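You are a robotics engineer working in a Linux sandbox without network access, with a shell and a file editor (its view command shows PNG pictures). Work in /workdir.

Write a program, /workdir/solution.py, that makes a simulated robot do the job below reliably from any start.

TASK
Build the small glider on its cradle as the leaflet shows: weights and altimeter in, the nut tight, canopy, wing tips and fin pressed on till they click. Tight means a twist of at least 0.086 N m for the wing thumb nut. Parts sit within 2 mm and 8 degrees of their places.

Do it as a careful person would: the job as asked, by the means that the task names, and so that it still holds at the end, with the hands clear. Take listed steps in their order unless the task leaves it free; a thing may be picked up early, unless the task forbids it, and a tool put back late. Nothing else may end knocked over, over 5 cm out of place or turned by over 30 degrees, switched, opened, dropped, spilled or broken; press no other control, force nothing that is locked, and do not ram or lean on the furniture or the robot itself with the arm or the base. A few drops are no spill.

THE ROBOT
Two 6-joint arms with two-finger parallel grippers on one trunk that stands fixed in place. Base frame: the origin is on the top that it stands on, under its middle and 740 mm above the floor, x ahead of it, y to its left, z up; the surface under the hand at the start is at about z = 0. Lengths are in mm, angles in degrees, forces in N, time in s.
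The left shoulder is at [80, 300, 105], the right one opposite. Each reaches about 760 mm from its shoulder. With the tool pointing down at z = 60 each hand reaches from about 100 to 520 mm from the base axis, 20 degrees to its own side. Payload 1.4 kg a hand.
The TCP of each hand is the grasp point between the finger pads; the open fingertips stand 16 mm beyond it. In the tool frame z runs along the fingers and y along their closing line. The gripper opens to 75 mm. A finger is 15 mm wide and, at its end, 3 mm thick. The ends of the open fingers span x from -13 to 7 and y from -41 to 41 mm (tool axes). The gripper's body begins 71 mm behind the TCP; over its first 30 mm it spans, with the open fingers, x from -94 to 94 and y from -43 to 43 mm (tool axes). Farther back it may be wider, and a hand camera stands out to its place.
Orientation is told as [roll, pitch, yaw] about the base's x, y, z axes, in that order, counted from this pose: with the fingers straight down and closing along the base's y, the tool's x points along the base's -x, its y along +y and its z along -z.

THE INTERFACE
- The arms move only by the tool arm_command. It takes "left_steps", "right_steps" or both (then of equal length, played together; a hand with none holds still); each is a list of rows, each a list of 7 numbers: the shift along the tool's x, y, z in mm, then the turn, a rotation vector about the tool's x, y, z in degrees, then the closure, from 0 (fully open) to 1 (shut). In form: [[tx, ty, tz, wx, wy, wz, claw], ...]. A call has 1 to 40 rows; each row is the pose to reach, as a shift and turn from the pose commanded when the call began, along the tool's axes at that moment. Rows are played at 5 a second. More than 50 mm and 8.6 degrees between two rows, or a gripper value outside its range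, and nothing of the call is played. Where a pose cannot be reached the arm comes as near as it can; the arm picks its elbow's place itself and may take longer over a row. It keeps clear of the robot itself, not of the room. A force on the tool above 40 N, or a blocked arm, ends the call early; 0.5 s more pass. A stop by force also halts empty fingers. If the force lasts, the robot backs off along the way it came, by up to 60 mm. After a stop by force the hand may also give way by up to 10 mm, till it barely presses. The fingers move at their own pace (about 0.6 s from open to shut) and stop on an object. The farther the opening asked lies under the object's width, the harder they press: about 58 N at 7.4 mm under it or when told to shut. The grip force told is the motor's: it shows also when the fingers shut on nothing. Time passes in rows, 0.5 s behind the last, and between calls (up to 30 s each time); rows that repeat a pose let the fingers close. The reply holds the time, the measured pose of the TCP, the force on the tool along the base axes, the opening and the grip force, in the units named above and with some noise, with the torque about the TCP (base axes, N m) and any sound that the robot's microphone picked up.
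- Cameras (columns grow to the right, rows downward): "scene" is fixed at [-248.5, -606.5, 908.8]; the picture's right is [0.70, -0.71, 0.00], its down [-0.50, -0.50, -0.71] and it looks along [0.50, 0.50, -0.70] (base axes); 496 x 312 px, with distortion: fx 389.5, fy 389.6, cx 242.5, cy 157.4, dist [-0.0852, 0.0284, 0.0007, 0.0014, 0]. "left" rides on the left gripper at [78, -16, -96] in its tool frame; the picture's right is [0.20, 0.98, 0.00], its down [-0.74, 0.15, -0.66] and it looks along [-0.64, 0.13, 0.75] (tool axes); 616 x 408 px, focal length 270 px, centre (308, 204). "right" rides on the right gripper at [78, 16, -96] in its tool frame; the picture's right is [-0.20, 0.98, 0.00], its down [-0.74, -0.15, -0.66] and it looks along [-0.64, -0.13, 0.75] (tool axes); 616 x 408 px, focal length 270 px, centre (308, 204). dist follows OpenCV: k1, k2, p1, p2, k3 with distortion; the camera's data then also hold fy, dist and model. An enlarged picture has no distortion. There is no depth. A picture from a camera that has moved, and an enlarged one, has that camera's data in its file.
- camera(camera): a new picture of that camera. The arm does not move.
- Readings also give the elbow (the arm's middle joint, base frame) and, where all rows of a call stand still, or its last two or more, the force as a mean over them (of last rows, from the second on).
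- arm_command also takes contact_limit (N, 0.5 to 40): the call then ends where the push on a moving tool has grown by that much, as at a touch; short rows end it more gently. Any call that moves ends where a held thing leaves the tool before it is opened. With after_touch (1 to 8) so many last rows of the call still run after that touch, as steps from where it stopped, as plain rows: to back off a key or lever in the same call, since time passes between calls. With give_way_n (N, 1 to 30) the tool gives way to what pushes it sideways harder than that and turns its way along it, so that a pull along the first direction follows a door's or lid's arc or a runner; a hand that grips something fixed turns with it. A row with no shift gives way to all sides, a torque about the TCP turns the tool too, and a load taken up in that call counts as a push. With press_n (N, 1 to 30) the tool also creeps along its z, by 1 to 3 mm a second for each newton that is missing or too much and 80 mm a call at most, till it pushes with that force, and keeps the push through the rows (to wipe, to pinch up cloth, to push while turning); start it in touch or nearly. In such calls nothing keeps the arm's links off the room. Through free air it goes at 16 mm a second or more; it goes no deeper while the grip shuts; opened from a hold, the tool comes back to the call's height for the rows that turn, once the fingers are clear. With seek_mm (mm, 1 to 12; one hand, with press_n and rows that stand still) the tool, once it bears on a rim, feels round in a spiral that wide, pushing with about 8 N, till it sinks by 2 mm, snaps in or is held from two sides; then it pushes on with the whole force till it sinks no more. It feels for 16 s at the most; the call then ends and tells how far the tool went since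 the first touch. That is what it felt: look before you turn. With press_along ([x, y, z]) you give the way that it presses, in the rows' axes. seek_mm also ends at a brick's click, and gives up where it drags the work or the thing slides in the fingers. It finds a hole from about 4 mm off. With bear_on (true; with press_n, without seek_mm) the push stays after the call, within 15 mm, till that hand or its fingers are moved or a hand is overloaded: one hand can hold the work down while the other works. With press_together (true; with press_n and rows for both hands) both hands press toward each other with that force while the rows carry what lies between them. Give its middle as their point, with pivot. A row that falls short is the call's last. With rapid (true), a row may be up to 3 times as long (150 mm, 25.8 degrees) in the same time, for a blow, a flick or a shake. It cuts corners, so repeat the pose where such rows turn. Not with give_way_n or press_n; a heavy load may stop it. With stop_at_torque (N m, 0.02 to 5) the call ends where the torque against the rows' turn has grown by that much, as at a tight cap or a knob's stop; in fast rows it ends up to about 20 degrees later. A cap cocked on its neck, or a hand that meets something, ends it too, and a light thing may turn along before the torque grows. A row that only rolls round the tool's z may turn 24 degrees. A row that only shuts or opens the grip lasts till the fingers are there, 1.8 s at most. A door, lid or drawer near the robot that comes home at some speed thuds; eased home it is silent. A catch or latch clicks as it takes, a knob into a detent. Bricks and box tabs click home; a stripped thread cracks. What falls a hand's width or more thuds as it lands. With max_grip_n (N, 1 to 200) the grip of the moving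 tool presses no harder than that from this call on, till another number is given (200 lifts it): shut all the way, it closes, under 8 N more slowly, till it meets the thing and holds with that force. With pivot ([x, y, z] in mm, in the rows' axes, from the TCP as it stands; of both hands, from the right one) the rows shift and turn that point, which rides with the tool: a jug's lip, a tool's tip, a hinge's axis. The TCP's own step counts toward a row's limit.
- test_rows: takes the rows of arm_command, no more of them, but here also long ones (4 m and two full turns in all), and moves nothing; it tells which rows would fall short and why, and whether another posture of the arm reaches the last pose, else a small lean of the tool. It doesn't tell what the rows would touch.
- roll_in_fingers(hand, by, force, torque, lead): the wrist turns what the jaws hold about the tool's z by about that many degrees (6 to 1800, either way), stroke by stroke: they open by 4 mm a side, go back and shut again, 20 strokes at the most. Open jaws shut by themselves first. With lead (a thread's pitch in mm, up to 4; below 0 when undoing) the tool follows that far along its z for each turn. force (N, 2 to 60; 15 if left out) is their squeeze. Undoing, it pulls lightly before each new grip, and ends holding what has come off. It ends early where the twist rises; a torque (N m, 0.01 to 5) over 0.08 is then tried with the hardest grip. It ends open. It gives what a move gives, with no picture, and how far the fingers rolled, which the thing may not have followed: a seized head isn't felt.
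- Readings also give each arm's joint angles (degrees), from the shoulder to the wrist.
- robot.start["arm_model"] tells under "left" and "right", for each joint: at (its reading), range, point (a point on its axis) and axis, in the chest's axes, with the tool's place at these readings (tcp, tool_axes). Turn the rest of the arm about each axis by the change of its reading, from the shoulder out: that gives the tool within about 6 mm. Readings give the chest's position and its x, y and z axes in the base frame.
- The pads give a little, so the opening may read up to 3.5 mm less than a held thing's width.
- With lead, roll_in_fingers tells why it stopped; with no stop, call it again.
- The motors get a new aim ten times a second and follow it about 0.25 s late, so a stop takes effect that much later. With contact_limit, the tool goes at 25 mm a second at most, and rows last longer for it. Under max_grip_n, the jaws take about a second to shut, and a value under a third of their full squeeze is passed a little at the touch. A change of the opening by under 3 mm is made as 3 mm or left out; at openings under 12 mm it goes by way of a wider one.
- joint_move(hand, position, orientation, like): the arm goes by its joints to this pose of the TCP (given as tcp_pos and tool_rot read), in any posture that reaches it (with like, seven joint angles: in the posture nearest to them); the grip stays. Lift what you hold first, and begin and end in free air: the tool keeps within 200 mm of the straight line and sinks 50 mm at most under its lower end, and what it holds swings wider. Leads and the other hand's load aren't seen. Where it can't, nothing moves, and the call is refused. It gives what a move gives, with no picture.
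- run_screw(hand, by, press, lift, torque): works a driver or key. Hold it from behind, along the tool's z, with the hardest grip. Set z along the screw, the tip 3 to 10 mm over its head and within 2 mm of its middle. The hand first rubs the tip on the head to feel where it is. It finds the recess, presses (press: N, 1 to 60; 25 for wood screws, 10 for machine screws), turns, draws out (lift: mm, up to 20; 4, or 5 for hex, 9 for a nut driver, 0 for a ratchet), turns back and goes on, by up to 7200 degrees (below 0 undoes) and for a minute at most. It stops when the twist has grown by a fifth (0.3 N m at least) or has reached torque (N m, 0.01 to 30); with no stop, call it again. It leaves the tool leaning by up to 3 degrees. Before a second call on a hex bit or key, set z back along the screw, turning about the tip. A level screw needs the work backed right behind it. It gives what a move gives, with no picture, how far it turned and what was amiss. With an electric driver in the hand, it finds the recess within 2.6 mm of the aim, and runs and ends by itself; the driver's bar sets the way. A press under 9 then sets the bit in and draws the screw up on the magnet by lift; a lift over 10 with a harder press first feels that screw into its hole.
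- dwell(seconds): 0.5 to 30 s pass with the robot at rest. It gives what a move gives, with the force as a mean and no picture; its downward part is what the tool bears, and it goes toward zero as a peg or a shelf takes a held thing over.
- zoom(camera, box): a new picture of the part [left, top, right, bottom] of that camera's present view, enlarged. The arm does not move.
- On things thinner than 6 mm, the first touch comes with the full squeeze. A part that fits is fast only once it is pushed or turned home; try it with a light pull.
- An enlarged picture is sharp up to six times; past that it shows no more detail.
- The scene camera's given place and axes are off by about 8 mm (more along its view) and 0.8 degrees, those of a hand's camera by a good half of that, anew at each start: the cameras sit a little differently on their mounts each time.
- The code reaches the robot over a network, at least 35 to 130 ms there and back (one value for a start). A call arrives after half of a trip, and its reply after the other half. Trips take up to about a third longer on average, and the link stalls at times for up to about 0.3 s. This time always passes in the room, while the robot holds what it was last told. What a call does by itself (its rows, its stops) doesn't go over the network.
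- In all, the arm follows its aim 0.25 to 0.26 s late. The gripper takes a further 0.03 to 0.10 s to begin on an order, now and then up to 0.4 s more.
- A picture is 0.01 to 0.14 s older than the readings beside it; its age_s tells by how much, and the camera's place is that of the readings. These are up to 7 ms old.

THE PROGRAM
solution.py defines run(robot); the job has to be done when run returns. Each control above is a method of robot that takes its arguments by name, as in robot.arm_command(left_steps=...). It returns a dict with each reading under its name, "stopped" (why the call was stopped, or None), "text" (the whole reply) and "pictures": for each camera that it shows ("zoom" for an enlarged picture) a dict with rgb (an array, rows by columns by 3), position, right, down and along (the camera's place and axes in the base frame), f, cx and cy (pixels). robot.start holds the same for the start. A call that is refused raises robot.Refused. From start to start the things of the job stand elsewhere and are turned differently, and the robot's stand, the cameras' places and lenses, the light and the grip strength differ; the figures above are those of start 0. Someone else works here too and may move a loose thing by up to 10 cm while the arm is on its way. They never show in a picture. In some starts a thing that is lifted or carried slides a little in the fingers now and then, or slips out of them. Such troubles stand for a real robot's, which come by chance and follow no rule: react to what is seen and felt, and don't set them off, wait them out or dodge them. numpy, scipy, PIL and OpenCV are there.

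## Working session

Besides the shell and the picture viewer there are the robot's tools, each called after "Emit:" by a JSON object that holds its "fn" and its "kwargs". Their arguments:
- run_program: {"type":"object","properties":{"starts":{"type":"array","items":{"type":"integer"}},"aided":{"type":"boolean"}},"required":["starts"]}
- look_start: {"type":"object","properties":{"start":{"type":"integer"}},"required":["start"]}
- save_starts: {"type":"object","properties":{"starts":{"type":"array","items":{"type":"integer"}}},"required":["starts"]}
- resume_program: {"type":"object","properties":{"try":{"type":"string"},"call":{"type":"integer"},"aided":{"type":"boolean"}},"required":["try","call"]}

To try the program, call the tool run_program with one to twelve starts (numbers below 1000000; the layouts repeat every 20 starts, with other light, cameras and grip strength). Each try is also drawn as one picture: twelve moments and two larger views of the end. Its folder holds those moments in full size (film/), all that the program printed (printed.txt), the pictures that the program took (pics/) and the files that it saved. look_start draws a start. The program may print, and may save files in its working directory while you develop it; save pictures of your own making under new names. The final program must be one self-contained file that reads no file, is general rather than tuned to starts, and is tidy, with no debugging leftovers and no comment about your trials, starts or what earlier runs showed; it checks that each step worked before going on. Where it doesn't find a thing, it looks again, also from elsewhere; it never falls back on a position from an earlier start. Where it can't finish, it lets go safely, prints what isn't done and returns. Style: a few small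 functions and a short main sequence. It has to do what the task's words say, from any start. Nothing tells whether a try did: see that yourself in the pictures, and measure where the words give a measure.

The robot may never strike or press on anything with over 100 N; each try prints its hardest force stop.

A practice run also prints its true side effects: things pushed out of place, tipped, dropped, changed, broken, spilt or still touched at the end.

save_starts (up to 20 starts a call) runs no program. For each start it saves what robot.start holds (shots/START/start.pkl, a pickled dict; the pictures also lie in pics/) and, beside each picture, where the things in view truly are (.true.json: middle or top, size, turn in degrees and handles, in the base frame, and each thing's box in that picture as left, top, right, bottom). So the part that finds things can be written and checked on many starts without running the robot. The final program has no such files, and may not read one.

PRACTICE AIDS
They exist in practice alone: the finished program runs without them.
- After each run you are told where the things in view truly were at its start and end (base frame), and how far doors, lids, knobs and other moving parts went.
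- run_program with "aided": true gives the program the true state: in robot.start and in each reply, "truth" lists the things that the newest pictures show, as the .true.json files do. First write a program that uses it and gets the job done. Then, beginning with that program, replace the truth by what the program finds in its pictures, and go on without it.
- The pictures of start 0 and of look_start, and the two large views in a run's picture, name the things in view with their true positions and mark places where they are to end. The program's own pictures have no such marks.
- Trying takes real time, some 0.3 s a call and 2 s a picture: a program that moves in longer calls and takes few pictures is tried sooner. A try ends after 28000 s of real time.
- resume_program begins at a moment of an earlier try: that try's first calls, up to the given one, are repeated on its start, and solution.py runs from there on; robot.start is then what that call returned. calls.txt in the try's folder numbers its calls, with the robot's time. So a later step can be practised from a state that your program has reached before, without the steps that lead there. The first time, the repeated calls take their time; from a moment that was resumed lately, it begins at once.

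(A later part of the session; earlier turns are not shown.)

```bash
cd /workdir; cat src/e_see.py src/f_plan.py
```

```text
# ------------------------------------------------------------------------------------------------------------ seeing

@dataclass
class View:
    arm: Arm
    pictures: list
    camera: np.ndarray
    hand: list  # the parts of the hand, which hide things


def grown(mask, pixels):
    return cv2.dilate(mask, np.ones((2 * pixels + 1,) * 2, np.uint8))


def alike(a, b):
    return a in (b, "printed") or (a in HUES and b in HUES and abs(HUES[a][0] - HUES[b][0]) < HUES[a][1] + HUES[b][1] + 2)


def overlap(evidence, silhouette):
    """How well a silhouette covers the pixels of the thing's colour, 1 at best."""
    area = silhouette.sum() + 1.0
    inside, around = evidence[silhouette > 0], evidence[grown(silhouette, int(area ** 0.5 / 5) + 1) > silhouette]
    return (inside.sum() - (around > 0).sum()) / max((inside != 0).sum(), 0.5 * area)


class Bench:
    """What is known of the things on the table, and how the hand cameras keep it up to date."""

    def __init__(self, robot):
        self.robot = robot
        self.arms = [Arm(robot, "left"), Arm(robot, "right")]
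        self.fixtures, self.parts = make_kit()
        self.canopy, self.wing, self.nut = (self.parts[k] for k in (3, 4, 6))

    def other(self, arm):
        return self.arms[arm is self.arms[0]]

    def holder(self, thing):
        return next((arm for arm in self.arms if arm.held is thing), None)

    def known(self, *but):
        return [thing for thing in self.fixtures + self.parts if thing.pose is not None and thing not in but]

    def blockers(self, view, thing):
        return view.hand + [(other.shape, other.pose, 0.0) for other in self.known(thing)]

    def photo(self, arm):
        picture = Picture(self.robot.camera(camera=arm.side)["pictures"][arm.side], arm.grey)
        arm.grey = picture.grey
        return picture

    def zoom(self, arm, wide, camera, point, width):
        """An enlarged picture of so many mm round the point."""
        seen = inv(camera)[:3] @ np.r_[point, 1]
        half = wide.size / 2 * np.clip(width * wide.f / max(seen[2], 1) / wide.size[1], 1 / 6, 0.9)
        middle = np.clip(wide.project(seen), half, wide.size - half)
        box = np.r_[middle - half, middle + half].astype(int).tolist()
        return Picture(self.robot.zoom(camera=arm.side, box=box)["pictures"]["zoom"], wide.grey)

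    def look(self, arm, *details):
        """Takes a picture, and one more of each detail (point, width); corrects the arm's and the things' poses."""
        pictures = [self.photo(arm)]
        camera, covariance = arm.calibration.predict(arm.q, arm.mount)
        hand = arm.fingers(arm.tool, 2.5)
        things = [thing for thing in self.known() if all(thing is not a.held for a in self.arms if a is not arm)]
        if arm.held:
            arm.held.pose = arm.tool @ arm.grip
        doubt = np.sqrt(np.diag(covariance) @ spread(1, 3 ** 2) / 3)
        eye = hunt(pictures[0], camera, covariance, *self.landmarks(camera, arm)) if doubt > 5 else camera
        levels = [level for level in (5, 3) if level < 2 * doubt] + [1.6, 0.8]
        eye, posterior, places = fit(pictures, camera, covariance, things, hand, levels, eye, arm.held)
        pictures += [self.zoom(arm, pictures[0], eye, *detail) for detail in details]
        if details:
            eye, posterior, places = fit(pictures, camera, covariance, things, hand, (1.0, 0.5, 0.25), eye, arm.held, places)
        view = View(arm, pictures, eye, arm.fingers(eye @ inv(arm.mount), 2.5))
        shares = [agreement(pictures, eye, thing.shape, T, view.hand + [(t.shape, U, 0.0) for t, U in zip(things, places) if t is not thing])
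                  for thing, T in zip(things, places)]
        view.shares = dict(zip(things, shares))
        share, count = np.array([s for thing, s in view.shares.items() if thing is not arm.held]).T
        view.trust = share @ count / (count.sum() + 10)
        if view.trust > 0.55:
            arm.calibration.correct(arm.q, arm.mount, eye, posterior)
        for thing, T, (share, count) in zip(things, places, shares):
            if share > 0.55 and count > 15 and thing is arm.held:
                arm.grip = arm.mount @ inv(eye) @ T
                thing.pose = arm.tool @ arm.grip
            elif share > 0.55 and count > 15 and view.trust > 0.55:
                thing.pose = T
        return view

    def landmarks(self, camera, arm):
        """Points on the outlines of the brightly coloured things, and their colours."""
        points, colours = [], []
        for thing in self.known(arm.held):
            eye = (inv(thing.pose) @ camera)[:3, 3]
            s = thing.shape.outline(eye, 0.015)
            keep = s["rim"] & (s["colour"] >= COLOURS.index("red")) & (s["colour"] != COLOURS.index("tan"))
            keep &= ~thing.shape.hides(eye, s["point"] + 1.5 * s["out"] + 60 * unit(s["point"] - eye), 0)
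            points.append(apply(thing.pose, s["point"][keep]))
            colours.append(s["colour"][keep])
        return np.vstack(points), np.concatenate(colours)

    def calibrate_mount(self, arm):
        """Finds where the camera truly sits on the hand from the outlines of the fingers."""
        covariance = np.diag(spread(3.5, 0.35) ** 2)
        for opening in (20, 45, OPEN):
            arm.play([arm.aim] * 4, opening)
            picture = self.photo(arm)
            fingers = [Thing("finger", shape, T, STILL) for shape, T, _ in arm.fingers(pose(), 0)]
            edges = [visible_edges(picture, arm.mount, t.shape, t.pose, []) for t in fingers]
            points = np.vstack([s["point"][s["rim"]] for s in edges])
            start = hunt(picture, arm.mount, covariance, points, np.full(len(points), COLOURS.index("dark")))
            arm.mount, covariance, _ = fit([picture], arm.mount, covariance, fingers, [], (1.0, 0.5, 0.3), start)
            covariance += np.diag(spread(0.4, 0.03) ** 2)

    def evidence(self, view, picture, thing):
        """For each pixel: 1 where it has the thing's colour, 0 where other things may hide it, -1 elsewhere."""
        hidden, confusing = np.zeros((2, *picture.size[::-1]), np.uint8)
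        for shape, T, _ in self.blockers(view, thing):
            hidden |= picture.silhouette(shape.solids, inv(view.camera) @ T)
            confusing |= picture.silhouette([s for s in shape.solids if alike(s.colour, thing.colour)], inv(view.camera) @ T)
        blur = int(picture.f / 250) + 1
        own = (picture.masks[COLOURS.index(thing.colour)] > 0.5) & (grown(confusing, blur + 1) == 0)
        own = cv2.morphologyEx(own.astype(np.uint8), cv2.MORPH_CLOSE, np.ones((blur + 1, blur + 1)))
        cv2.drawContours(own, cv2.findContours(own, cv2.RETR_EXTERNAL, cv2.CHAIN_APPROX_SIMPLE)[0], -1, 1, -1)
        return np.where(own, 1, np.where(grown(hidden, blur + 1), 0, -1)).astype(np.float32)

    def blobs(self, view, picture, evidence, thing):
        """The places of the patches that could be the thing, the likeliest first."""
        found = []
        size = np.sort(thing.shape.high - thing.shape.low)
        _, _, stats, middles = cv2.connectedComponentsWithStats((evidence > 0).astype(np.uint8))
        for area, uv in zip(stats[1:, cv2.CC_STAT_AREA], middles[1:]):
            place = self.on_floor(view, picture, uv, size[0] / 2)
            depth = (place - view.camera[:3, 3]) @ view.camera[:3, 2]
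            share = area * (depth / picture.f) ** 2 / (size[1] * size[2])
            if area > 15 and 40 < depth < 550 and 0.15 < share < 2.5 and -450 < place[0] < 330 and -500 < place[1] < 600:
                found.append((abs(np.log(share)), place))
        return [place for _, place in sorted(found, key=lambda entry: entry[0])]

    @staticmethod
    def on_floor(view, picture, uv, height):
        eye, ray = view.camera[:3, 3], view.camera[:3, :3] @ picture.ray(uv)
        place = eye + ray * (BOARD_TOP + height - eye[2]) / min(ray[2], -0.01)
        return eye + ray * (floor_height(place) + height - eye[2]) / min(ray[2], -0.01)

    def guesses(self, view, picture, evidence, thing, place):
        """The ways of lying near the place whose silhouettes fit best."""
        small = cv2.resize(evidence, None, fx=0.25, fy=0.25, interpolation=cv2.INTER_AREA)
        scored = []
        for rest in thing.rests:
            for yaw in thing.yaws(rest, 12):
                T = thing.lying(rest, place, yaw)
                middle = apply(T, thing.shape.middle[None])[0]
                stencil = picture.silhouette(thing.shape.solids, inv(view.camera) @ T).astype(np.float32)
                stencil = cv2.resize(stencil, None, fx=0.25, fy=0.25, interpolation=cv2.INTER_AREA)
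                reach = int(stencil.sum() ** 0.5 / 2) + 2
                scores = cv2.matchTemplate(np.pad(small, reach), stencil, cv2.TM_CCORR)
                _, best, _, where = cv2.minMaxLoc(scores)
                uv = picture.project(inv(view.camera)[:3] @ np.r_[middle, 1]) + 4 * (np.array(where) - reach)
                moved = self.on_floor(view, picture, uv, middle[2] - floor_height(middle))
                scored.append((best, id(rest), yaw // 90, thing.lying(rest, moved, yaw)))
        kinds = {(rest, quarter): T for _, rest, quarter, T in sorted(scored, key=lambda entry: entry[0])}
        return list(kinds.values())

    def find(self, view, thing):
        """Searches a fresh view for the thing, lying anywhere. Tells how sure the find is, from 0 to 1."""
        wide = view.pictures[0]
        blockers = self.blockers(view, thing)

        def cover(T, view, picture, evidence):
            return overlap(evidence, picture.silhouette(thing.shape.solids, inv(view.camera) @ T))

        for place in self.blobs(view, wide, self.evidence(view, wide, thing), thing)[:3]:
            picture = self.zoom(view.arm, wide, view.camera, place, 1.3 * norm(thing.shape.high - thing.shape.low) + 15)
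            sighting = view, picture, self.evidence(view, picture, thing)
            scored = []
            for T in sorted(self.guesses(*sighting, thing, place), key=lambda T: -cover(T, *sighting))[:4]:
                guess = Thing("guess", thing.shape, T, LYING * [3, 3, 1, 1, 1, 3])
                T = fit([picture], view.camera, 1e-6 * np.eye(6), [guess], blockers, (2, 1, 0.5))[2][0]
                share, count = agreement([picture], view.camera, thing.shape, T, blockers)
                shown = count / max(agreement([picture], view.camera, thing.shape, T, [])[1], 1)
                now = (cover(T, *sighting) + share) / 2
                before = max(cover(T, *thing.sighting), 0) if thing.sighting else 0
                scored.append((now + before / 2, now, shown, T))
            _, quality, shown, T = max(scored, key=lambda entry: entry[0])
            note("find", thing.name, [np.round(s[:3], 2).tolist() for s in scored], step_between(pose(), T).round(1), picture=(view, picture, thing, T))
            if quality > 0.45:
                thing.pose, thing.slack, thing.sighting = T, LYING, sighting
                return min(quality, shown)
        return 0.0


# ---------------------------------------------------------------------------------------------------------- planning

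FINGER_SKIN = {side: np.vstack([solid.skin(spacing) for solid, spacing in zip(shape.solids, (5, 11, 16))])
               for side, shape in FINGERS.items()}
BODY_SKIN = np.vstack([solid.skin(spacing) for solid, spacing in zip(HAND_BODY.solids, (22, 36))])
CAMERA_SKIN = box((-15, 15), (-15, 15), (-28, 2), "dark").skin(14)
SPARE = 4.0  # between each open finger and the thing


def hand_points(arm, gap):
    """Points on the hand, and how far each should keep from things."""
    points = np.vstack([skin + side * gap / 2 * Y for side, skin in FINGER_SKIN.items()] + [BODY_SKIN, apply(arm.mount, CAMERA_SKIN)])
    return points, np.minimum(0.3 + 0.08 * (16 - points[:, 2]), 8)


def clearance(things, tools, points, margins, reach=12):
    """For each pose of the tool, how far its points stay beyond their margins from the floor and the things."""
    world = apply(tools, points)
    room = (world[..., 2] - floor_height(world) - margins).min(-1)
    low, high = world.min(-2) - reach - 8, world.max(-2) + reach + 8
    for thing in things:
        corners = apply(thing.pose, thing.shape.corners)
        near = np.flatnonzero((room > -5) & (low < corners.max(0)).all(-1) & (high > corners.min(0)).all(-1))
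        distance = thing.shape.distance(apply(inv(thing.pose) @ tools[near], points), reach + 8)
        room[near] = np.minimum(room[near], (distance - margins).min(-1))
    return np.minimum(room, reach)


def headroom(bench, arm, tool):
    """How far over a pose the tool has to be to have nothing between its fingers."""
    heights = np.array([30, 45, 60, 75])
    return heights[np.argmax(clearance(bench.known(arm.held), raised(tool, heights), *hand_points(arm, 0)) > 5)]


def grasp_options(bench, arm, thing, T, rise, grasps=None):
    """For each grasp, the cost of having it on the thing at the pose T, and the best such pose of the tool."""
    grasps = grasps or thing.grasps
    tools = T @ thing.twins @ np.array([grasp.tool for grasp in grasps])[:, None]
    room = np.minimum(arm.room(tools), arm.room(raised(tools, rise)))
    cost = np.where((room > 3) & (tools[..., 2, 2] < -0.5), np.maximum(12 - room, 0) / 5 + 2 * (1 + tools[..., 2, 2]), np.inf)
    widths = np.array([round(grasp.width / 3) * 3 for grasp in grasps])
    for width in np.unique(widths):
        chosen = np.isfinite(cost) & (widths == width)[:, None]
        points, margins = hand_points(arm, width + 2 * SPARE)
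        free = clearance(bench.known(thing), tools[chosen], points, margins, 4)
        cost[chosen] += np.where(free > -3.5, (4 - free) / 4 - 3 * np.minimum(free, 0), np.inf)
    return cost.min(1), tools[np.arange(len(grasps)), cost.argmin(1)]


def relay_places(bench, thing):
    """Poses on free patches of the board, in reach of both arms, where the thing can be put down and taken anew."""
    things = bench.known(thing) + [Thing("wing to come", bench.wing.shape, bench.wing.goal)]
    spots = np.array(list(itertools.product(range(-170, 100, 15), range(-240, 250, 15), [0])))
    far = np.max([norm(spots - arm.stand, axis=1) for arm in bench.arms], 0)
    overhead = np.min([t.shape.distance(apply(inv(t.pose), spots + 70 * Z), 70) for t in things], 0)
    merit = overhead - 0.25 * np.maximum(far - 400, 0) - 0.02 * far
    spots, merit = spots[np.argsort(-merit)[:90]], -np.sort(-merit)[:90]
    places = []
    for rest in thing.rests:
        for yaw in thing.yaws(rest, 20):
            tries = pose(spots) @ thing.lying(rest, np.zeros(3), yaw)
            skin = apply(tries, thing.shape.skin(16))
            free = np.min([t.shape.distance(apply(inv(t.pose), skin), 35).min(1) for t in things], 0)
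            places.append(tries[np.argmax(np.where(free > 8, merit + 2 * free, -999))])
    return places


def plan_carry(bench, thing, to_seat):
    """The arm, the grasp and the tool's pose to take the thing with, and where to put it down (None: on its seat)."""
    def options(T, rise):
        costs, tools = zip(*[grasp_options(bench, arm, thing, T, rise) for arm in bench.arms])
        return np.concatenate(costs), np.concatenate(tools)

    own = np.array([grasp.cost for grasp in thing.grasps] * 2)
    first, tools = options(thing.pose, 30)
    rise = thing.entry - thing.drop + 18
    seating = np.min([options(raised(thing.tilted(tilt), thing.drop), rise)[0] + tilt / 4 for tilt in thing.tilts], 0)
    places = [None] if to_seat and (first + own + seating).min() < 6 else [None, *relay_places(bench, thing)]
    costs = np.array([seating] + [options(T, 30)[0] for T in places[1:]])
    to_go = np.r_[0, np.full(len(places) - 1, np.inf)]
    for _ in range(3):
        onward = (to_go[:, None] + costs).min(0) + own
        to_go = np.minimum(to_go, (costs + onward).min(1) + 4)
    total = to_go[:, None] + costs + own + first
    total[0] += 0 if to_seat else np.inf
    place, k = np.unravel_index(total.argmin(), total.shape)
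    if np.isinf(total[place, k]):
        raise Setback("there is no way to grasp it")
    note("plan", thing.name, total.min().round(1), first[k].round(1), own[k].round(1), costs[place, k].round(1), seating.min().round(1), place)
    return bench.arms[k // len(thing.grasps)], thing.grasps[k % len(thing.grasps)], tools[k], places[place]


def lifted(arm, q, height):
    """Joint angles that hold the tool so much higher: straight up where the arm reaches, else by the shoulder."""
    up = inverse(raised(forward(q), height))
    return up if joint_room(up) > 2 else q - np.eye(6)[1] * np.degrees(height / norm(forward(q)[:2, 3]))


def travel(bench, arm, goal, opening=None):
    """Goes to the joint angles by the lowest arch that keeps the hand and its load clear."""
    points, margins = hand_points(arm, max(arm.gap, opening or 0))
    if arm.held:
        load = apply(arm.grip, arm.held.shape.skin(9))
        points, margins = np.r_[points, load], np.r_[margins, 0.03 * norm(load, axis=1)]
    arches = []
    for up, down in sorted(itertools.product((0, 25, 50, 80, 120, 170), repeat=2), key=sum):
        way = [arm.aim, lifted(arm, arm.aim, up), lifted(arm, goal, down), goal]
        path = arm.route(*way[1:], pace=0.3)
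        tools = arm.calibration.tool(path)
        from_ends = np.minimum(*[norm(step_between(tools, end) * spread(1, 2), axis=1) for end in tools[[0, -1]]])
        room = clearance(bench.known(arm.held), tools, points, margins, 16) - np.minimum(from_ends / 3, 16)
        arches.append((room.min() + min(arm.room(tools).min(), 0) if joint_room(path).min() > -1 else -999, way))
        if arches[-1][0] > -1:
            break
    room, way = max(arches, key=lambda arch: round(arch[0]))
    note("travel", arm.side, len(arches), round(room, 1))
    arm.play([*arm.route(*way[1:], pace=0.7 if arm.held else 1.0), goal, goal, goal], opening)


def viewpoint(bench, arm, point, distance, bearing=None, but=None):
    """Joint angles from which the camera sees the point beside the fingers, if it can be along the bearing."""
    yaws, leans = np.reshape(np.meshgrid(np.arange(0, 360, 15), np.arange(-45, 31, 15)), (2, -1))
    tools = turned(Z, yaws) @ turned(Y, leans + 180)
    rays = tools[:, :3, :3] @ unit(np.array([-0.3, 0.08 * arm.sign, 0.95]))
    eyes = point - distance * rays
    tools[:, :3, 3] = eyes - tools[:, :3, :3] @ arm.mount[:3, 3]
    q = arm.joints(tools)
    usable = (arm.room(tools) > 5) & (clearance(bench.known(arm.held), tools, *hand_points(arm, OPEN), 25) > 20)
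    cost = np.where(usable, abs(q[:, 5]) / 90 + 3 * abs(rays[:, 2] + 0.8), np.inf)
    if bearing is not None:
        cost += 4 * (1 - rays[:, :2] @ bearing[:2])
    for thing in bench.known(but):
        cost += 5 * thing.shape.hides(inv(thing.pose)[:3] @ np.r_[point, 1], apply(inv(thing.pose), eyes), 4)
    return cost.min(), q[cost.argmin()]
```

```bash
cd /workdir; cat src/g_move.py src/h_skills.py
```

```text
# ------------------------------------------------------------------------------------------------------ fine motions

def pushing(arm, q, point):
    """By how much the aim has to lead the joints for each N that a point of the tool is to push down with."""
    lifts = apply(arm.calibration.tool(q[..., None, :] + 0.01 * np.eye(6)), point[None])[..., 0, 2]
    lifts = lifts - apply(arm.calibration.tool(q), point[None])[..., 2]
    return -np.degrees(lifts / 0.01) / STIFFNESS


def glide(arm, tools, force=0.0, **options):
    """Takes the tool through the poses, leading each joint by its friction, and pushes down meanwhile."""
    path = arm.joints(tools)
    path = path + arm.lead + FRICTION * np.tanh(np.gradient(path, axis=0) / 0.08) + force * pushing(arm, path, 16 * Z)
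    arm.play(path, **options)


def shaken(path, first, last):
    """The path with a dying tremble on it, and a rest at its end."""
    tremble = np.linspace(first, last, len(path)) * (-1) ** np.arange(len(path))
    return [*(path + np.outer(tremble, SHAKE)), path[-1]]


def dipped(arm, q, height):
    """The joint angles after the shoulder alone has moved the tool down by so much."""
    return q + np.eye(6)[1] * np.degrees(height / (norm(forward(q)[:2, 3]) - SHOULDER))


def straight(q):
    """How far the shoulder alone can lower the tool before that takes it noticeably sideways."""
    x, y, z = forward(q)[:3, 3]
    return max(2.2 * np.hypot(x, y) / (abs(z) + 1), 6)


def miss(arm, target, point):
    """By what step a frame that rides with the tool would miss its place, if the shoulder alone lowered it there."""
    q = arm.q
    for _ in range(3):
        step = step_between(arm.calibration.tool(q) @ point, target @ point)
        q = dipped(arm, q, -step[2])
    return step


def hover(arm, target, height, tolerance, point=np.eye(4)):
    """Brings the tool to rest so high over the target that the shoulder alone can take it the rest of the way.

    Tells whether it was there already.
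    """
    goal = dipped(arm, arm.joints(target), -height)
    for attempt in range(6):
        above = arm.tool[2, 3] - target[2, 3] - height
        error = miss(arm, target, point)
        note("   hover", attempt, error.round(2), "above %.1f" % above, "lead", arm.lead.round(2))
        if norm(error[:2]) < tolerance and norm(error[3:]) < 2.5 * tolerance + 0.5 and -3 < above < 4:
            return attempt == 0
        rows = int(np.clip(abs(above) / 2.5, 8, 16))
        share = np.minimum(np.arange(1, rows + 1) / (rows if above > 6 else 2), 1)
        arm.play(shaken(arm.aim + np.outer(share, goal + arm.lead - arm.aim), 1.3, 0.3))
        arm.lead = np.clip(arm.lead + 0.4 * (goal - arm.q), -2, 2)
    if norm(miss(arm, target, point)[:2]) > 8:
        raise Setback("the hand does not get there")
    return False


def height_over(arm, target, point):
    return (arm.tool @ point)[2, 3] - (target @ point)[2, 3]


def dip(arm, target, force, point=np.eye(4)):
    """Lowers the hovering tool to the target by the shoulder alone, so that friction keeps the other joints in place.

    Tells how far it stays above.
    """
    for _ in range(5):
        above = height_over(arm, target, point)
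        note("   dip above %.1f" % above, step_between(arm.tool @ point, target @ point).round(1), arm.force, (arm.aim - arm.q).round(2))
        if above < 1 or arm.force[2] > force:
            break
        end = dipped(arm, arm.aim, max(above, 2))
        arm.play([*np.linspace(arm.aim, end, int(above / 2.5) + 2)[1:], end])
    arm.lead[1] = min(arm.aim[1] - arm.q[1], arm.lead[1] + 1)
    return height_over(arm, target, point)


def sink(arm, target, force, point=np.eye(4)):
    """Lowers the trembling tool straight to the target, or till it bears the force. Tells how far it stays above."""
    push, before = 0.0, np.inf
    for _ in range(14):
        above = height_over(arm, target, point)
        note("   sink above %.1f push %.1f" % (above, push), step_between(arm.tool @ point, target @ point).round(1), arm.force, (arm.aim - arm.q).round(2))
        if above < 0.8 or (before - above < 1 and (arm.force[2] > force or push > force + 3)):
            break
        push = push + 2.5 if before - above < 1.5 else max(push - 1, 0)
        step = min(above, 3 if push else 7)
        end = arm.joints(raised(target, above - step)) + arm.lead + push * pushing(arm, arm.q, point[:3, 3])
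        arm.play(shaken(np.linspace(arm.aim, end, 7)[1:], 1.2, 0.5))
        before = above
    return above


def clicked(arm):
    return "snap" in arm.heard or "click" in arm.heard


def press(arm, point, least, most):
    """Pushes straight down with a point of the tool, harder and harder, till it clicks."""
    start, give = arm.q + arm.lead, pushing(arm, arm.q, point)
    for force in range(least, most + 1, 3):
        if clicked(arm):
            break
        end = start + force * give
        arm.play([*np.linspace(arm.aim, end, 4)[1:], end])
        note("   press", force, arm.force, apply(arm.tool, point[None])[0].round(2))


def relax(arm):
    """Takes the force off the tool where it stands."""
    end = dipped(arm, arm.q + arm.lead, -1.5)
    arm.play(shaken(np.vstack([arm.route(end, pace=0.3), end, end, end]), 0.6, 0.3))


def rise(arm, height, opening=None):
    """Lifts the tool straight up from where it stands."""
    start = arm.q + arm.lead
    path = [lifted(arm, start, h) for h in np.linspace(0, 1, 9)[1:] ** 1.5 * (height + 5)]
    arm.play(shaken(np.array(path), 0.6, 0.3), opening)


def grip(arm, opening, force=200):
    arm.play([arm.aim] * (5 if force == 200 else 6), opening, max_grip_n=force)


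# ------------------------------------------------------------------------------------------------------------ skills

def park(bench, arm):
    q = np.array([arm.sign * 15, -15, 100, 80, 90, 0.0])
    if norm(arm.aim - q) > 1:
        travel(bench, arm, q)


def alone(bench, arm):
    """Clears the other arm out of this one's way."""
    park(bench, bench.other(arm))


def visit(bench, point, distance, bearings=(None,), but=None, details=()):
    """Looks at the point with the hand that sees it best, if it can be along one of the bearings."""
    options = [(*viewpoint(bench, arm, point, distance, bearing, but), arm) for arm in bench.arms for bearing in bearings if not arm.held]
    cost, q, arm = min(options, key=lambda option: option[0] + np.nan_to_num(norm(option[1] - option[2].q)) / 200)
    if np.isinf(cost):
        return None
    alone(bench, arm)
    travel(bench, arm, q, OPEN)
    return bench.look(arm, *details)


def get_ready(bench):
    """Raises the arms, and finds the cameras' places on the hands and the board's place before the robot."""
    for arm in bench.arms:
        arm.play(arm.route(lifted(arm, arm.q, 60)))
        for bearing in (-35, -50, -20, -5):
            arm.calibration = Calibration(np.r_[arm.base[:3, 3] - [390, -70, 0], 0, 0, 0], [45, 65, 3, 0.7, 0.7, 2])
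            arm.jump(np.array([arm.sign * bearing, -8, 88, 82, 90, 0.0]))
            if bearing == -35:
                bench.calibrate_mount(arm)
            if bench.look(arm).trust > 0.55:
                break
        else:
            raise Setback("the board is not to be seen")
        park(bench, arm)
    middle = np.mean([arm.stand - arm.base[:3, 3] for arm in bench.arms], 0)
    bench.fixtures.append(Thing("camera mast", mast_shape(), pose(middle), STILL))


def inspect(bench, thing):
    """Takes a close look at a loose thing from its side, to be sure how it lies. Forgets it if it is not there."""
    place, side = thing.middle, thing.pose[:3, 1]
    bearings = [[None], [side, -side]][len(thing.twins) == 1], [X, Y], [-Y, -X], [Y], [-Y]
    for choices in bearings:
        view = visit(bench, place, 210, choices, thing)
        thing.pose = None
        if view and view.trust > 0.55 and bench.find(view, thing) > 0.7:
            return True
    thing.pose = thing.sighting = None
    return False


def survey(bench, wanted, *hints):
    """Searches the table for loose things, first round the hints."""
    points = [*hints, (-150, 80), (-150, 280), (-150, -120), (40, -100), (20, -330), (60, 100), (-280, 0), (-170, -330), (-300, 200),
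              (-300, -200), (200, -250), (200, -60), (-60, 420)]
    for distance, bearings in ((290, [None]), (220, [Y, -Y])):
        for point in points:
            view = visit(bench, np.r_[point, BOARD_TOP], distance, bearings)
            spotted = [thing for thing in wanted if view and view.trust > 0.55 and bench.find(view, thing)]
            wanted = [thing for thing in wanted if not (thing in spotted and inspect(bench, thing))]
            if not wanted:
                return
    raise Setback("the %s is not to be found" % wanted[0].name)


def locate(bench, thing):
    """Makes sure by a close look where the thing is, and searches for it if it is gone."""
    if thing.pose is not None:
        view = visit(bench, thing.middle, 210, but=thing, details=[detail(thing)])
        if view and seen(view, thing):
            return
    hints = [] if thing.pose is None else [thing.middle[:2]]
    thing.pose, thing.sighting, thing.placed = None, None, False
    survey(bench, [thing], *hints)


def detail(thing, T=None):
    """The part of a thing that is worth an enlarged picture."""
    T = thing.pose if T is None else T
    size = min(norm(thing.shape.high - thing.shape.low), 70)
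    return apply(T, np.array([[0, 0, thing.shape.middle[2] * 0.7]]))[0], size + 15


def seen(view, thing):
    share, count = view.shares.get(thing, (0, 0))
    return share > 0.55 and count > 15


def widest(bench, arm, thing, tool, width):
    """The opening that leaves the fingers most room between the thing and its neighbours."""
    openings = np.minimum(width + 2 * np.array([2.5, 4, 6, 9]), OPEN)
    points = [hand_points(arm, opening) for opening in openings]
    rooms = [clearance(bench.known(thing), tool[None], p, m - 3 * (p[:, 2] > 8))[0] for p, m in points]
    return openings[np.argmax(np.minimum(rooms, (openings - width) / 2) + openings / 50)]


def pick(bench, thing, to_seat):
    arm, grasp, tool, relay = plan_carry(bench, thing, to_seat)
    hold = inv(thing.pose) @ tool
    opening = widest(bench, arm, thing, tool, grasp.width)
    top = headroom(bench, arm, tool)
    alone(bench, arm)
    travel(bench, arm, lifted(arm, arm.joints(tool), top + 10), opening)
    last = min(straight(arm.joints(tool)), 14)
    for height, tolerance in ((top - 10 - last, 2.0), (-thing.deeper, 1.0)):
        if not seen(bench.look(arm, detail(thing)), thing):
            raise Setback("it is not where it was")
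        hover(arm, raised(thing.pose @ hold, height), last, tolerance)
    if not -2.5 < dip(arm, raised(thing.pose @ hold, -thing.deeper), 7) < 2 + thing.deeper:
        raise Setback("the fingers met something")
    grip(arm, 0)
    note("gap", arm.gap, grasp.width)
    if not arm.holds(grasp.width):
        raise Setback("the fingers did not close on it")
    thing.slack = GRIPPED
    view = bench.look(arm, detail(thing))
    arm.held, arm.grip = thing, arm.mount @ inv(view.camera) @ thing.pose
    note("grip", step_between(inv(hold), arm.grip), seen(view, thing))
    arm.width, arm.relay, arm.heard, thing.slack = grasp.width, relay, "", HELD
    rise(arm, 30)


def let_go(bench, arm, slack):
    thing = arm.held
    thing.pose, thing.slack, arm.held = arm.tool @ arm.grip, slack, None
    grip(arm, widest(bench, arm, thing, arm.tool, arm.width))
    rise(arm, headroom(bench, arm, arm.tool))


def best_twin(bench, arm, T, rise):
    """The cost of having the held thing at the pose T or one that looks the same, and the tool's pose for it."""
    cost, tools = grasp_options(bench, arm, arm.held, T, rise, [Grasp(inv(arm.grip), arm.width, 0)])
    return cost[0], tools[0]


def put_down(bench, arm):
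    thing, place = arm.held, arm.relay
    hold = inv(place) @ raised(best_twin(bench, arm, raised(place, 3), 25)[1], -3)
    travel(bench, arm, lifted(arm, arm.joints(place @ hold), 30))
    bench.look(arm)
    hover(arm, place @ hold, min(straight(arm.q), 10), 2.0)
    dip(arm, raised(place @ hold, -1.5), 5)
    relax(arm)
    let_go(bench, arm, LYING * 1.5)
    thing.pose = nudged(thing.pose, step_between(thing.pose, place @ hold @ arm.grip) * [0, 0, 1, 1, 1, 0])
    thing.sighting = None
    if not seen(bench.look(arm, detail(thing)), thing):
        raise Setback("it did not stay where it was put down")


def insert(bench, arm):
    """Lowers the held thing into its hole or onto its pins. Returns the point of the tool that has to reach the seat."""
    thing, spare = arm.held, arm.held.drop + 2
    options = [(*best_twin(bench, arm, raised(thing.tilted(tilt), spare), thing.entry - spare + 12), tilt) for tilt in thing.tilts]
    cost, tool, _ = min(options, key=lambda option: option[0] + option[2] / 4)
    note("seat", [(round(o[0], 1), o[2]) for o in options])
    if cost > 12:
        arm.relay = min(relay_places(bench, thing), key=lambda place: best_twin(bench, arm, raised(place, 3), 25)[0])
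        raise Setback("it cannot be placed as it is held")
    twin = inv(raised(thing.goal, spare)) @ tool @ arm.grip

    def target(shift, height):
        return pose(shift + height * Z) @ thing.goal @ twin @ inv(arm.grip)

    def look():
        bench.look(arm, (raised(thing.goal, thing.entry)[:3, 3], detail(thing)[1] + 10))
        return arm.grip @ inv(twin)

    travel(bench, arm, lifted(arm, arm.joints(target(0, thing.entry)), 28))
    if thing.overhangs:
        steady(bench, bench.other(arm))
    depth = unit((thing.goal[:3, 3] - (arm.tool @ arm.mount)[:3, 3]) * [1, 1, 0])
    for offset in [k * depth for k in (0, 1.3, -1.3, 2.6, -2.6)] + [k * np.cross(Z, depth) for k in (1.2, -1.2)]:
        shift = offset + thing.aside * X
        for tolerance in (1.0, 0.6, 0.7, 0.8):
            point = look()
            if hover(arm, target(shift, thing.entry), 7, tolerance, point):
                break
        arm.heard = ""
        dip(arm, target(shift, thing.entry - 3), 6, point)
        sink(arm, target(offset - thing.aside / 2 * X, thing.drop), 7, point)
        point = look()
        level = (arm.tool @ point)[2, 3] - thing.goal[2, 3]
        note("insert", step_between(thing.goal, arm.tool @ point).round(2))
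        if level < thing.drop + 2.5 + 2.5 * thing.clicks:
            return point[:3, 3]
        rise(arm, thing.entry - level + 10)
    raise Setback("it does not go in")


def steady(bench, arm):
    """Rests the shut fingers on the canopy, so that the nose stays down while the tail is pressed."""
    spot = bench.canopy.pose[:3] @ [8, 0, 20, 1]
    x, y, _ = spot - arm.stand
    tool = pose(spot) @ turned(Z, np.degrees(np.arctan2(y, x))) @ turned(Y, 150) @ pose((-5, 0, -16))
    travel(bench, arm, lifted(arm, arm.joints(tool), 25), 0)
    bench.look(arm)
    hover(arm, tool, 8, 2.5)
    dip(arm, tool, 7)
    press(arm, 16 * Z, 9, 9)


def best_stroke(bench, nut):
    """The arm that can turn the nut farthest in one go, and the tool's poses on that way in the nut's frame."""
    yaws, options = np.arange(360, -360, -7.5), []
    for arm, lean in itertools.product(bench.arms, range(-30, 31, 5)):
        tools = turned(Z, yaws) @ pose(5 * Z, 180 * Y) @ turned(Y, lean) @ pose((0.6, 0, -16))
        usable = arm.room(nut.goal @ tools) > 6
        usable &= clearance(bench.known(nut), nut.goal @ tools, *hand_points(arm, 40)) > 1
        ends = np.flatnonzero(~np.r_[False, usable, False])
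        k = np.diff(ends).argmax()
        options.append((np.diff(ends)[k] - (lean / 10) ** 2, arm, tools[ends[k]:ends[k + 1] - 1]))
    return max(options, key=lambda option: option[0])[1:]


def twist(arm):
    """The torque against tightening in N m, friction included: the mean of the reading and of the last joint's lag."""
    return (arm.reply[arm.side + "_moment"][2] + (arm.aim - arm.q)[5] * STIFFNESS[5] / 1000) / 2


def tighten(bench, nut):
    """Screws the nut down stroke by stroke, in short steps once it is near its seat, till it resists firmly."""
    arm, stroke = best_stroke(bench, nut)
    note('stroke', arm.side, len(stroke), arm.joints(nut.goal @ stroke[[0, -1]]).round(0))
    axis, idle = pose(nut.goal[:3, 3] * [1, 1, 0]), [0.075]
    alone(bench, arm)
    travel(bench, arm, lifted(arm, arm.joints(raised(axis, nut.pose[2, 3]) @ stroke[0]), 25), 40)
    bench.look(arm)
    hover(arm, raised(axis, nut.pose[2, 3]) @ stroke[0], 12, 2)
    for _ in range(int(4000 / 7.5 / len(stroke))):
        if not seen(bench.look(arm, detail(nut)), nut):
            raise Setback("it has left the bolt")
        level = nut.pose[2, 3] - nut.goal[2, 3]
        note('level', level, step_between(nut.goal, nut.pose), step_between(axis, nut.goal))
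        hover(arm, raised(axis, nut.pose[2, 3]) @ stroke[0], 0, 1.6)
        grip(arm, 0, 35)
        tools = raised(axis, (arm.tool @ inv(stroke[0]))[2, 3]) @ stroke
        for piece in np.array_split(tools[1:], 1 if level > 2.2 else (len(tools) - 1) // 3):
            glide(arm, piece, 5)
            tight = twist(arm) > np.median(idle) + 0.14
            note('turned', round(twist(arm), 3), arm.gap, arm.force, arm.reply[arm.side + '_moment'], (arm.aim - arm.q).round(2), step_between(piece[-1], arm.tool).round(1))
            if tight:
                break
            idle.append(twist(arm))
        glide(arm, piece[[-1, -1]])
        grip(arm, 40)
        if tight and level < 2.5:
            nut.done = True
            return rise(arm, 30)
        glide(arm, raised(axis, nut.pose[2, 3] + 1) @ stroke[::-1])
    raise Setback("it does not get tight")
```

```bash
cd /workdir; cat src/i_main.py src/z_dev.py build.py lg.py g.py ed.py rp.py rec.py; cat solution.py; ls runs | tail -20; df -h /workdir | tail -1
```

```text
# ----------------------------------------------------------------------------------------------------------- the job

SEATED = np.array([0.5, 0.5, 1.5, 1, 1, 2])


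def mount(bench, arm):
    """Sets the held part on its seat, presses it home if it clicks, and lets go."""
    thing = arm.held
    point = insert(bench, arm)
    checkpoint(bench, 'in%d' % bench.parts.index(thing))
    if thing.clicks:
        press(arm, point, 6, 36)
        if not clicked(arm):
            raise Setback("it does not click")
    relax(arm)
    let_go(bench, arm, SEATED)
    thing.pose, thing.placed = raised(thing.goal, thing.proud), True
    if thing.overhangs:
        withdraw(bench, bench.other(arm))
    if not seen(bench.look(arm, detail(thing)), thing):
        locate(bench, thing)


def finish(bench, thing):
    """Checks that a placed part sits on its seat, and screws the nut down."""
    off = step_between(raised(thing.goal, thing.proud), thing.pose)
    note('seated', off)
    if thing is bench.nut and norm(off[:2]) < 3:
        tighten(bench, thing)
    elif norm(off[:2]) < 2.5 and off[2] < 2.5:
        thing.done = True
    else:
        thing.placed = False
        raise Setback("it does not sit in its place")
    thing.slack = MOUNTED


def withdraw(bench, arm):
    relax(arm)
    if not arm.held:
        grip(arm, min(arm.gap + 2 * SPARE, OPEN))
    rise(arm, headroom(bench, arm, arm.tool))


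def recover(bench, thing):
    """Frees the hands after a setback, and finds out where the part is now."""
    for arm in bench.arms:
        if arm.held and (clicked(arm) or not arm.holds(arm.width)):
            thing.pose, thing.slack, thing.placed, arm.held = arm.tool @ arm.grip, SEATED, clicked(arm), None
        if arm.tool[2, 3] < 150:
            withdraw(bench, arm)
        arm.jump(arm.q)
        arm.lead = np.zeros(6)
    if not bench.holder(thing):
        locate(bench, thing)


def advance(bench, thing, to_seat):
    """Takes the next step with a part."""
    arm = bench.holder(thing)
    if thing.placed:
        finish(bench, thing)
    elif not arm:
        pick(bench, thing, to_seat)
    elif arm.relay is None:
        mount(bench, arm)
    else:
        put_down(bench, arm)


def pursue(bench, thing, reached, to_seat=True):
    """Works on a part till the aim is reached, and takes the work up again after setbacks."""
    upset, setbacks = False, 0
    for step in range(30):
        if reached():
            return
        try:
            if upset:
                recover(bench, thing)
            upset = False
            advance(bench, thing, to_seat)
            checkpoint(bench, 'p%d_%d%s' % (bench.parts.index(thing), step, '' if to_seat else 'x'))
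        except (Setback, bench.robot.Refused) as trouble:
            print(f"{thing.name}: {trouble}")
            note("SETBACK", thing.name, trouble)
            upset, setbacks = True, setbacks + 1
            if setbacks > 5:
                break
    raise Setback(f"giving up on the {thing.name}")


def clear_of_wing(bench, thing):
    """Whether a loose thing can still be grasped once the wing is on."""
    above = apply(inv(bench.wing.goal), thing.middle[None] + 60 * Z)
    return not bench.holder(thing) and bench.wing.shape.distance(above, 60)[0] > 40


def leave(bench):
    """Puts down what is still held, and takes the hands away."""
    for arm in bench.arms:
        try:
            if arm.held:
                withdraw(bench, arm)
                arm.relay = min(relay_places(bench, arm.held), key=lambda T: best_twin(bench, arm, raised(T, 3), 25)[0])
                put_down(bench, arm)
            park(bench, arm)
        except (Setback, bench.robot.Refused) as trouble:
            print(f"{arm.side} hand: {trouble}")


def run(robot):
    bench = START(robot)
    try:
        if not bench.fixtures[3:]:
            get_ready(bench)
            checkpoint(bench, 'ready')
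            survey(bench, [thing for thing in bench.parts if thing.pose is None])
            checkpoint(bench, 'survey')
        for thing in bench.parts:
            if thing is bench.wing and not thing.done:
                pursue(bench, bench.nut, lambda: clear_of_wing(bench, bench.nut), to_seat=False)
            pursue(bench, thing, lambda: thing.done)
    except (Setback, robot.Refused) as trouble:
        print(trouble)
    leave(bench)
    missing = [thing.name for thing in bench.parts if not thing.done]
    print("Not done: " + ", ".join(missing) if missing else "The glider is built.")


# DEV
import os, pickle, time
np.set_printoptions(linewidth=200, suppress=True, precision=2)
DEV = dict(n=0, dir='dbg', quiet=False, robot=None)
def overlay(picture, camera, items, hand=()):
    im = (255 * (picture.rgb / 255.) ** 0.75).astype(np.uint8)
    items = list(items) + [(a, b) for a, b, _ in hand]
    for i, (sh, T) in enumerate(items):
        for u in visible_edges(picture, camera, sh, T, [(a, b, 0) for j, (a, b) in enumerate(items) if j != i], 4)['uv']:
            x, y = np.rint(u).astype(int); im[y, x] = (255, 0, 255)
    return im[::-1, ::-1]
def save(ims, tag):
    os.makedirs(DEV['dir'], exist_ok=True); DEV['n'] += 1
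    cv2.imwrite('%s/%03d.jpg' % (DEV['dir'], DEV['n']), np.hstack(ims)[..., ::-1], [cv2.IMWRITE_JPEG_QUALITY, 93]); return '#%d' % DEV['n']
def note(*a, picture=None):
    if picture:
        view, pic, thing, T = picture; a += (save([overlay(pic, view.camera, [(thing.shape, T)])], 'find'),)
    if not DEV['quiet']: print('[%d]' % getattr(DEV['robot'], 'count', 0), *a, flush=True, file=DEV.get('log'))
_look = Bench.look
def look(self, arm, *details):
    before = arm.tool; grip = arm.grip
    v = _look(self, arm, *details)
    tag = save([overlay(p, v.camera, [(t.shape, t.pose) for t in self.known()], v.hand) for p in v.pictures], 'look')
    note(' look', tag, arm.side[0], 'trust %.2f' % v.trust, step_between(before, arm.tool).round(1), ' '.join('%s:%.2f/%d' % (t.name[:5], s, n) for t, (s, n) in v.shares.items() if n > 15 and (s < 0.7 or t is arm.held)),
         ('grip ' + str(step_between(grip, arm.grip).round(1))) if arm.held else '')
    return v
Bench.look = look
class Recorder:
    def __init__(s, robot):
        s.robot, s.start, s.Refused, s.count = robot, robot.start, robot.Refused, 0
        s.file = open('rec.pkl', 'wb'); pickle.dump(robot.start, s.file)
    def __getattr__(s, name):
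        def call(**kw):
            r = getattr(s.robot, name)(**kw); s.count += 1
            pickle.dump((name, kw, r), s.file); s.file.flush()
            extra = {k: v for k, v in r.items() if not k.startswith(('left', 'right', 'chest')) and k not in ('text', 'clock', 'pictures', 'truth', 'moving') and v}
            if extra: note('REPLY', name, extra, [l for l in r['text'].split('\n') if not l.startswith(('left', 'right', 'chest', 'clock'))])
            return r
        return call
if 'run' in globals():
    _run = run
    def run(robot):
        DEV['robot'] = Recorder(robot); t = time.time(); DEV['log'] = open('log.txt', 'w')
        try: _run(DEV['robot'])
        finally: print('real %.0f s, cpu %.0f s' % (time.time() - t, time.process_time()))

def checkpoint(bench, name):
    robots = [bench.robot]; bench.robot = None
    for a in bench.arms: a.robot = None; a.reply = None
    pickle.dump((bench, DEV['robot'].count, DEV['n']), open('cp_%s.pkl' % name, 'wb'))
    bench.robot = robots[0]
    for a in bench.arms: a.robot = robots[0]
    note('CHECKPOINT', name)
def restore(robot, path):
    bench, count, n = pickle.load(open(path, 'rb')); bench.robot = robot; robot.count = count; DEV['n'] = n
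    for a in bench.arms:
        a.robot = robot; a.heard = ''
        if 'left_tcp_pos' in robot.start:
            q = a.q; a.note(robot.start); assert norm(q - a.q) < 1.5, 'wrong moment'
    return bench
def refresh(bench):
    fixtures, parts = make_kit()
    for old, new in zip(bench.fixtures[:3] + bench.parts, fixtures + parts):
        for k, v in vars(new).items():
            if k not in ('pose', 'slack', 'carrier', 'sighting', 'done', 'placed') or k not in vars(old): setattr(old, k, v)
    bench.canopy, bench.wing, bench.nut = (bench.parts[k] for k in (3, 4, 6))
    return bench
def START(robot):
    spec = open('/workdir/resume.txt').read().split()
    if not spec: return Bench(robot)
    bench = resume(robot, *spec[:2])
    exec(' '.join(spec[2:]), globals(), dict(bench=bench))
    return bench
def resume(robot, run, name):
    import glob
    return refresh(restore(robot, glob.glob('/workdir/runs/%s*/cp_%s.pkl' % (run, name))[0]))
import glob,sys
src=''.join(open(f).read() for f in sorted(glob.glob('/workdir/src/[a-y]_*.py')))
open('/workdir/glider.py','w').write(src+open('/workdir/src/z_dev.py').read())
open('/workdir/solution.py','w').write("import sys, shutil\nshutil.copy('/workdir/glider.py', 'glider_used.py')\nsys.path.insert(0, '/workdir')\nfrom glider import run\n")
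# lg.py RUN [regex to keep] [from call] [to call]
import sys,glob,re
d=sorted(glob.glob('/workdir/runs/%s*'%sys.argv[1]))[-1]
pat=sys.argv[2] if len(sys.argv)>2 and sys.argv[2] else r'^\[\d+\] \S'
lo=int(sys.argv[3]) if len(sys.argv)>3 else 0; hi=int(sys.argv[4]) if len(sys.argv)>4 else 10**9
for l in open(d+'/log.txt'):
    m=re.match(r'\[(\d+)\]',l)
    if m and lo<=int(m[1])<=hi and re.search(pat,l) and ('travel' not in l or 'travel' in pat): print(re.sub(r' +',' ',l.rstrip()).replace('[ ','[')[:170])
# g.py RUN n1 n2 ... : stack dbg pictures into pics/a.png
import sys,glob,cv2,numpy as np
d=sorted(glob.glob('/workdir/runs/%s*'%sys.argv[1]))[-1]
ims=[cv2.imread('%s/dbg/%03d.jpg'%(d,int(n))) for n in sys.argv[2:]]
tiles=[im[:,k:k+616] for im in ims for k in range(0,im.shape[1],616)]
while len(tiles)%2: tiles.append(tiles[0]*0)
tiles=[cv2.resize(t,(616,408)) for t in tiles]
cv2.imwrite('/workdir/pics/a.png',np.vstack([np.hstack(tiles[k:k+2]) for k in range(0,len(tiles),2)]))
def sub(p,*pairs):
    p='/workdir/src/'+p; s=open(p).read()
    for a,b in pairs:
        assert a in s,(p,a); s=s.replace(a,b)
    open(p,'w').write(s)
def cut(p,start,end,new):
    p='/workdir/src/'+p; s=open(p).read(); i=s.index(start); j=s.index(end,i) if end else len(s)
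    open(p,'w').write(s[:i]+new+s[j:])
# offline replay: bench,robot=replay(run,checkpoint,first_call_of_run)
from glider import *
import glider, glob, rec
class Replay:
    def __init__(s,calls,count): s.calls=calls; s.count=count; s.start={}
    def __getattr__(s,name):
        def call(**kw):
            n,k,r=s.calls.pop(0); s.count+=1
            assert n==name,(n,name,s.count); s.kw=k
            return r
        return call
def replay(run,cp,first):
    data=rec.load(run)[1:]
    robot=Replay(data,0); bench=resume(robot,run,cp); robot.calls=data[robot.count-first:]
    DEV['robot']=robot; DEV['dir']='/workdir/pics/rp'
    return bench,robot
def advance(bench,robot):
    "plays recorded moves up to the next picture; returns the arm that takes it"
    while robot.calls[0][0]!='camera':
        n,k,r=robot.calls.pop(0); robot.count+=1
        for a in bench.arms:
            if a.side+'_steps' in k or k.get('hand')==a.side: a.note(r)
    return bench.arms[robot.calls[0][1]['camera']=='right']
def relook(bench,robot):
    arm=advance(bench,robot); n=0
    while robot.calls[1+n][0]=='zoom': n+=1
    return arm,bench.look(arm,*[(np.zeros(3),50)]*n)
import pickle,glob
def load(run):
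    d=sorted(glob.glob('/workdir/runs/%s*'%run))[-1]; f=open(d+'/rec.pkl','rb'); out=[]
    try:
        while True: out.append(pickle.load(f))
    except EOFError: return out
import sys, shutil
shutil.copy('/workdir/glider.py', 'glider_used.py')
sys.path.insert(0, '/workdir')
from glider import run
017_start0
018_start0
019_start0
020_start0
021_start0
022_start0
023_start0
024_start0
025_start0
026_start0
027_start0
028_start0
029_start0
030_start0
031_start0
032_start0
033_start21
033_start25
033_start30
033_start33
/dev/vda        252G  2.0G   80G   3% /
```

```bash
cd /workdir; python lg.py 033_start21 '.' 815 850 | cut -c1-400; grep -n "REPLY" runs/033_start21/log.txt | tail -5 | cut -c1-700; ls runs/033_start21; ls runs/033_start21/pics | wc -l; du -sh runs/033_start21/*
```

```text
[815] look #144 r trust 0.93 [1.5 1.3 2.9 0.2 -1.1 0.1]
[815] CHECKPOINT p9_1
[815] seated [0.36 1.23 -0.1 0.26 -0.55 0.26]
[815] CHECKPOINT p9_2
[815] plan fin 3.2 1.5 1.4 0.3 0.3 0
[819] look #145 r trust 0.79 [-0.2 1.1 -2.4 1. 0.2 -0.3]
[819] hover 0 [-2.16 -2.04 -0.28 -4.96 -8.09 1.47] above 18.6 lead [-0.08 0.58 -0.51 0.21 -0.03 -0.05]
[820] hover 1 [-0.54 0.44 -0.12 -0.5 -1.08 0.11] above 0.9 lead [-0.07 0.26 -0.12 -0.11 -0.06 -0.09]
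[822] look #146 r trust 0.85 [-0.1 -0.6 0.2 -0. 0.1 -0.2]
[822] hover 0 [4.31 -1.42 -0.55 -5.77 -12.1 0.28] above 41.0 lead [-0.07 0.26 -0.12 -0.11 -0.06 -0.09]
[823] hover 1 [-0.23 0.72 -0.13 -0.16 -0.44 0.22] above 1.5 lead [-0.04 0.31 0.06 -0.23 -0.1 -0.13]
[823] dip above 11.8 [-2.4 1.8 -11.8 1.4 2.7 0.2] [0.2 -0.4 0.9] [0.02 0.38 0.33 -0.4 -0.16 -0.19]
[824] dip above 0.0 [0.3 0.5 -0. 0.1 -0.2 0. ] [-1. 0.9 0.2] [-0.03 0.52 -0.01 -0.23 -0.18 -0.01]
[825] gap 2.2 2.9
[827] look #147 r trust 0.82 [0.3 -0.2 -0.5 -0. -0.1 0.1] fusel:0.69/16 red w:0.53/78
[827] grip [-1.02 -0.3 0.13 -1.01 -0.96 0.07] True
[828] CHECKPOINT p10_0
[828] seat [(np.float64(0.3), 0)]
[831] SETBACK fin the arm fell short
[834] SETBACK fin the arm fell short
[837] SETBACK fin the arm fell short
[840] SETBACK fin the arm fell short
[843] SETBACK fin the arm fell short
[846] SETBACK fin the arm fell short
250:[259] REPLY arm_command {'heard': 'snap'} ['heard: snap']
587:[628] REPLY arm_command {'heard': 'snap'} ['heard: snap']
710:[743] REPLY arm_command {'heard': 'snap'} ['heard: snap']
712:[744] REPLY arm_command {'heard': 'pop'} ['heard: pop']
calls.txt
cp_ready.pkl
dbg
film.png
glider_used.py
log.txt
printed.txt
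solution.py
0
20K	runs/033_start21/calls.txt
836K	runs/033_start21/cp_ready.pkl
13M	runs/033_start21/dbg
1.3M	runs/033_start21/film.png
84K	runs/033_start21/glider_used.py
72K	runs/033_start21/log.txt
4.0K	runs/033_start21/printed.txt
4.0K	runs/033_start21/solution.pyls: cannot access 'runs/033_start21/pics': No such file or directory
```

```bash
cd /workdir; tail -25 runs/033_start21/calls.txt; cat runs/033_start21/printed.txt; ls runs/032_start0; du -sh runs/032_start0/*; ls runs/*/ -d | head -50
```

```text
826 1269.7 s camera
827 1269.8 s zoom
828 1272.3 s arm_command
829 1277.3 s arm_command
830 1278.6 s arm_command
831 1282.4 s arm_command
832 1284.4 s arm_command
833 1286.1 s arm_command
834 1287.1 s arm_command
835 1289.1 s arm_command
836 1290.8 s arm_command
837 1292.6 s arm_command
838 1294.6 s arm_command
839 1296.3 s arm_command
840 1297.3 s arm_command
841 1299.3 s arm_command
842 1301.0 s arm_command
843 1302.0 s arm_command
844 1304.0 s arm_command
845 1305.7 s arm_command
846 1306.7 s arm_command
847 1307.5 s arm_command
848 1309.5 s arm_command
849 1311.8 s arm_command
850 1313.9 s arm_command
canopy: it is not where it was
nut: it is not where it was
red wing tip: it does not click
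red wing tip: it does not click
fin: the arm fell short
fin: the arm fell short
fin: the arm fell short
fin: the arm fell short
fin: the arm fell short
fin: the arm fell short
giving up on the fin
left hand: the arm fell short
right hand: the arm fell short
Not done: fin
real 1631 s, cpu 52 s
calls.txt
dbg
film.png
glider_used.py
log.txt
printed.txt
rec.pkl
solution.py
16K	runs/032_start0/calls.txt
2.3M	runs/032_start0/dbg
1.1M	runs/032_start0/film.png
84K	runs/032_start0/glider_used.py
16K	runs/032_start0/log.txt
4.0K	runs/032_start0/printed.txt
34M	runs/032_start0/rec.pkl
4.0K	runs/032_start0/solution.py
runs/002_start1/
runs/003_start17/
runs/004_start17/
runs/005_start5/
runs/006_start6/
runs/007_start13/
runs/007_start4/
runs/008_start6/
runs/009_start6/
runs/010_start6/
runs/012_start0/
runs/013_start0/
runs/014_start0/
runs/015_start0/
runs/016_start0/
runs/017_start0/
runs/018_start0/
runs/019_start0/
runs/020_start0/
runs/021_start0/
runs/022_start0/
runs/023_start0/
runs/024_start0/
runs/025_start0/
runs/026_start0/
runs/027_start0/
runs/028_start0/
runs/029_start0/
runs/030_start0/
runs/031_start0/
runs/032_start0/
runs/033_start21/
runs/033_start25/
runs/033_start30/
runs/033_start33/
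```

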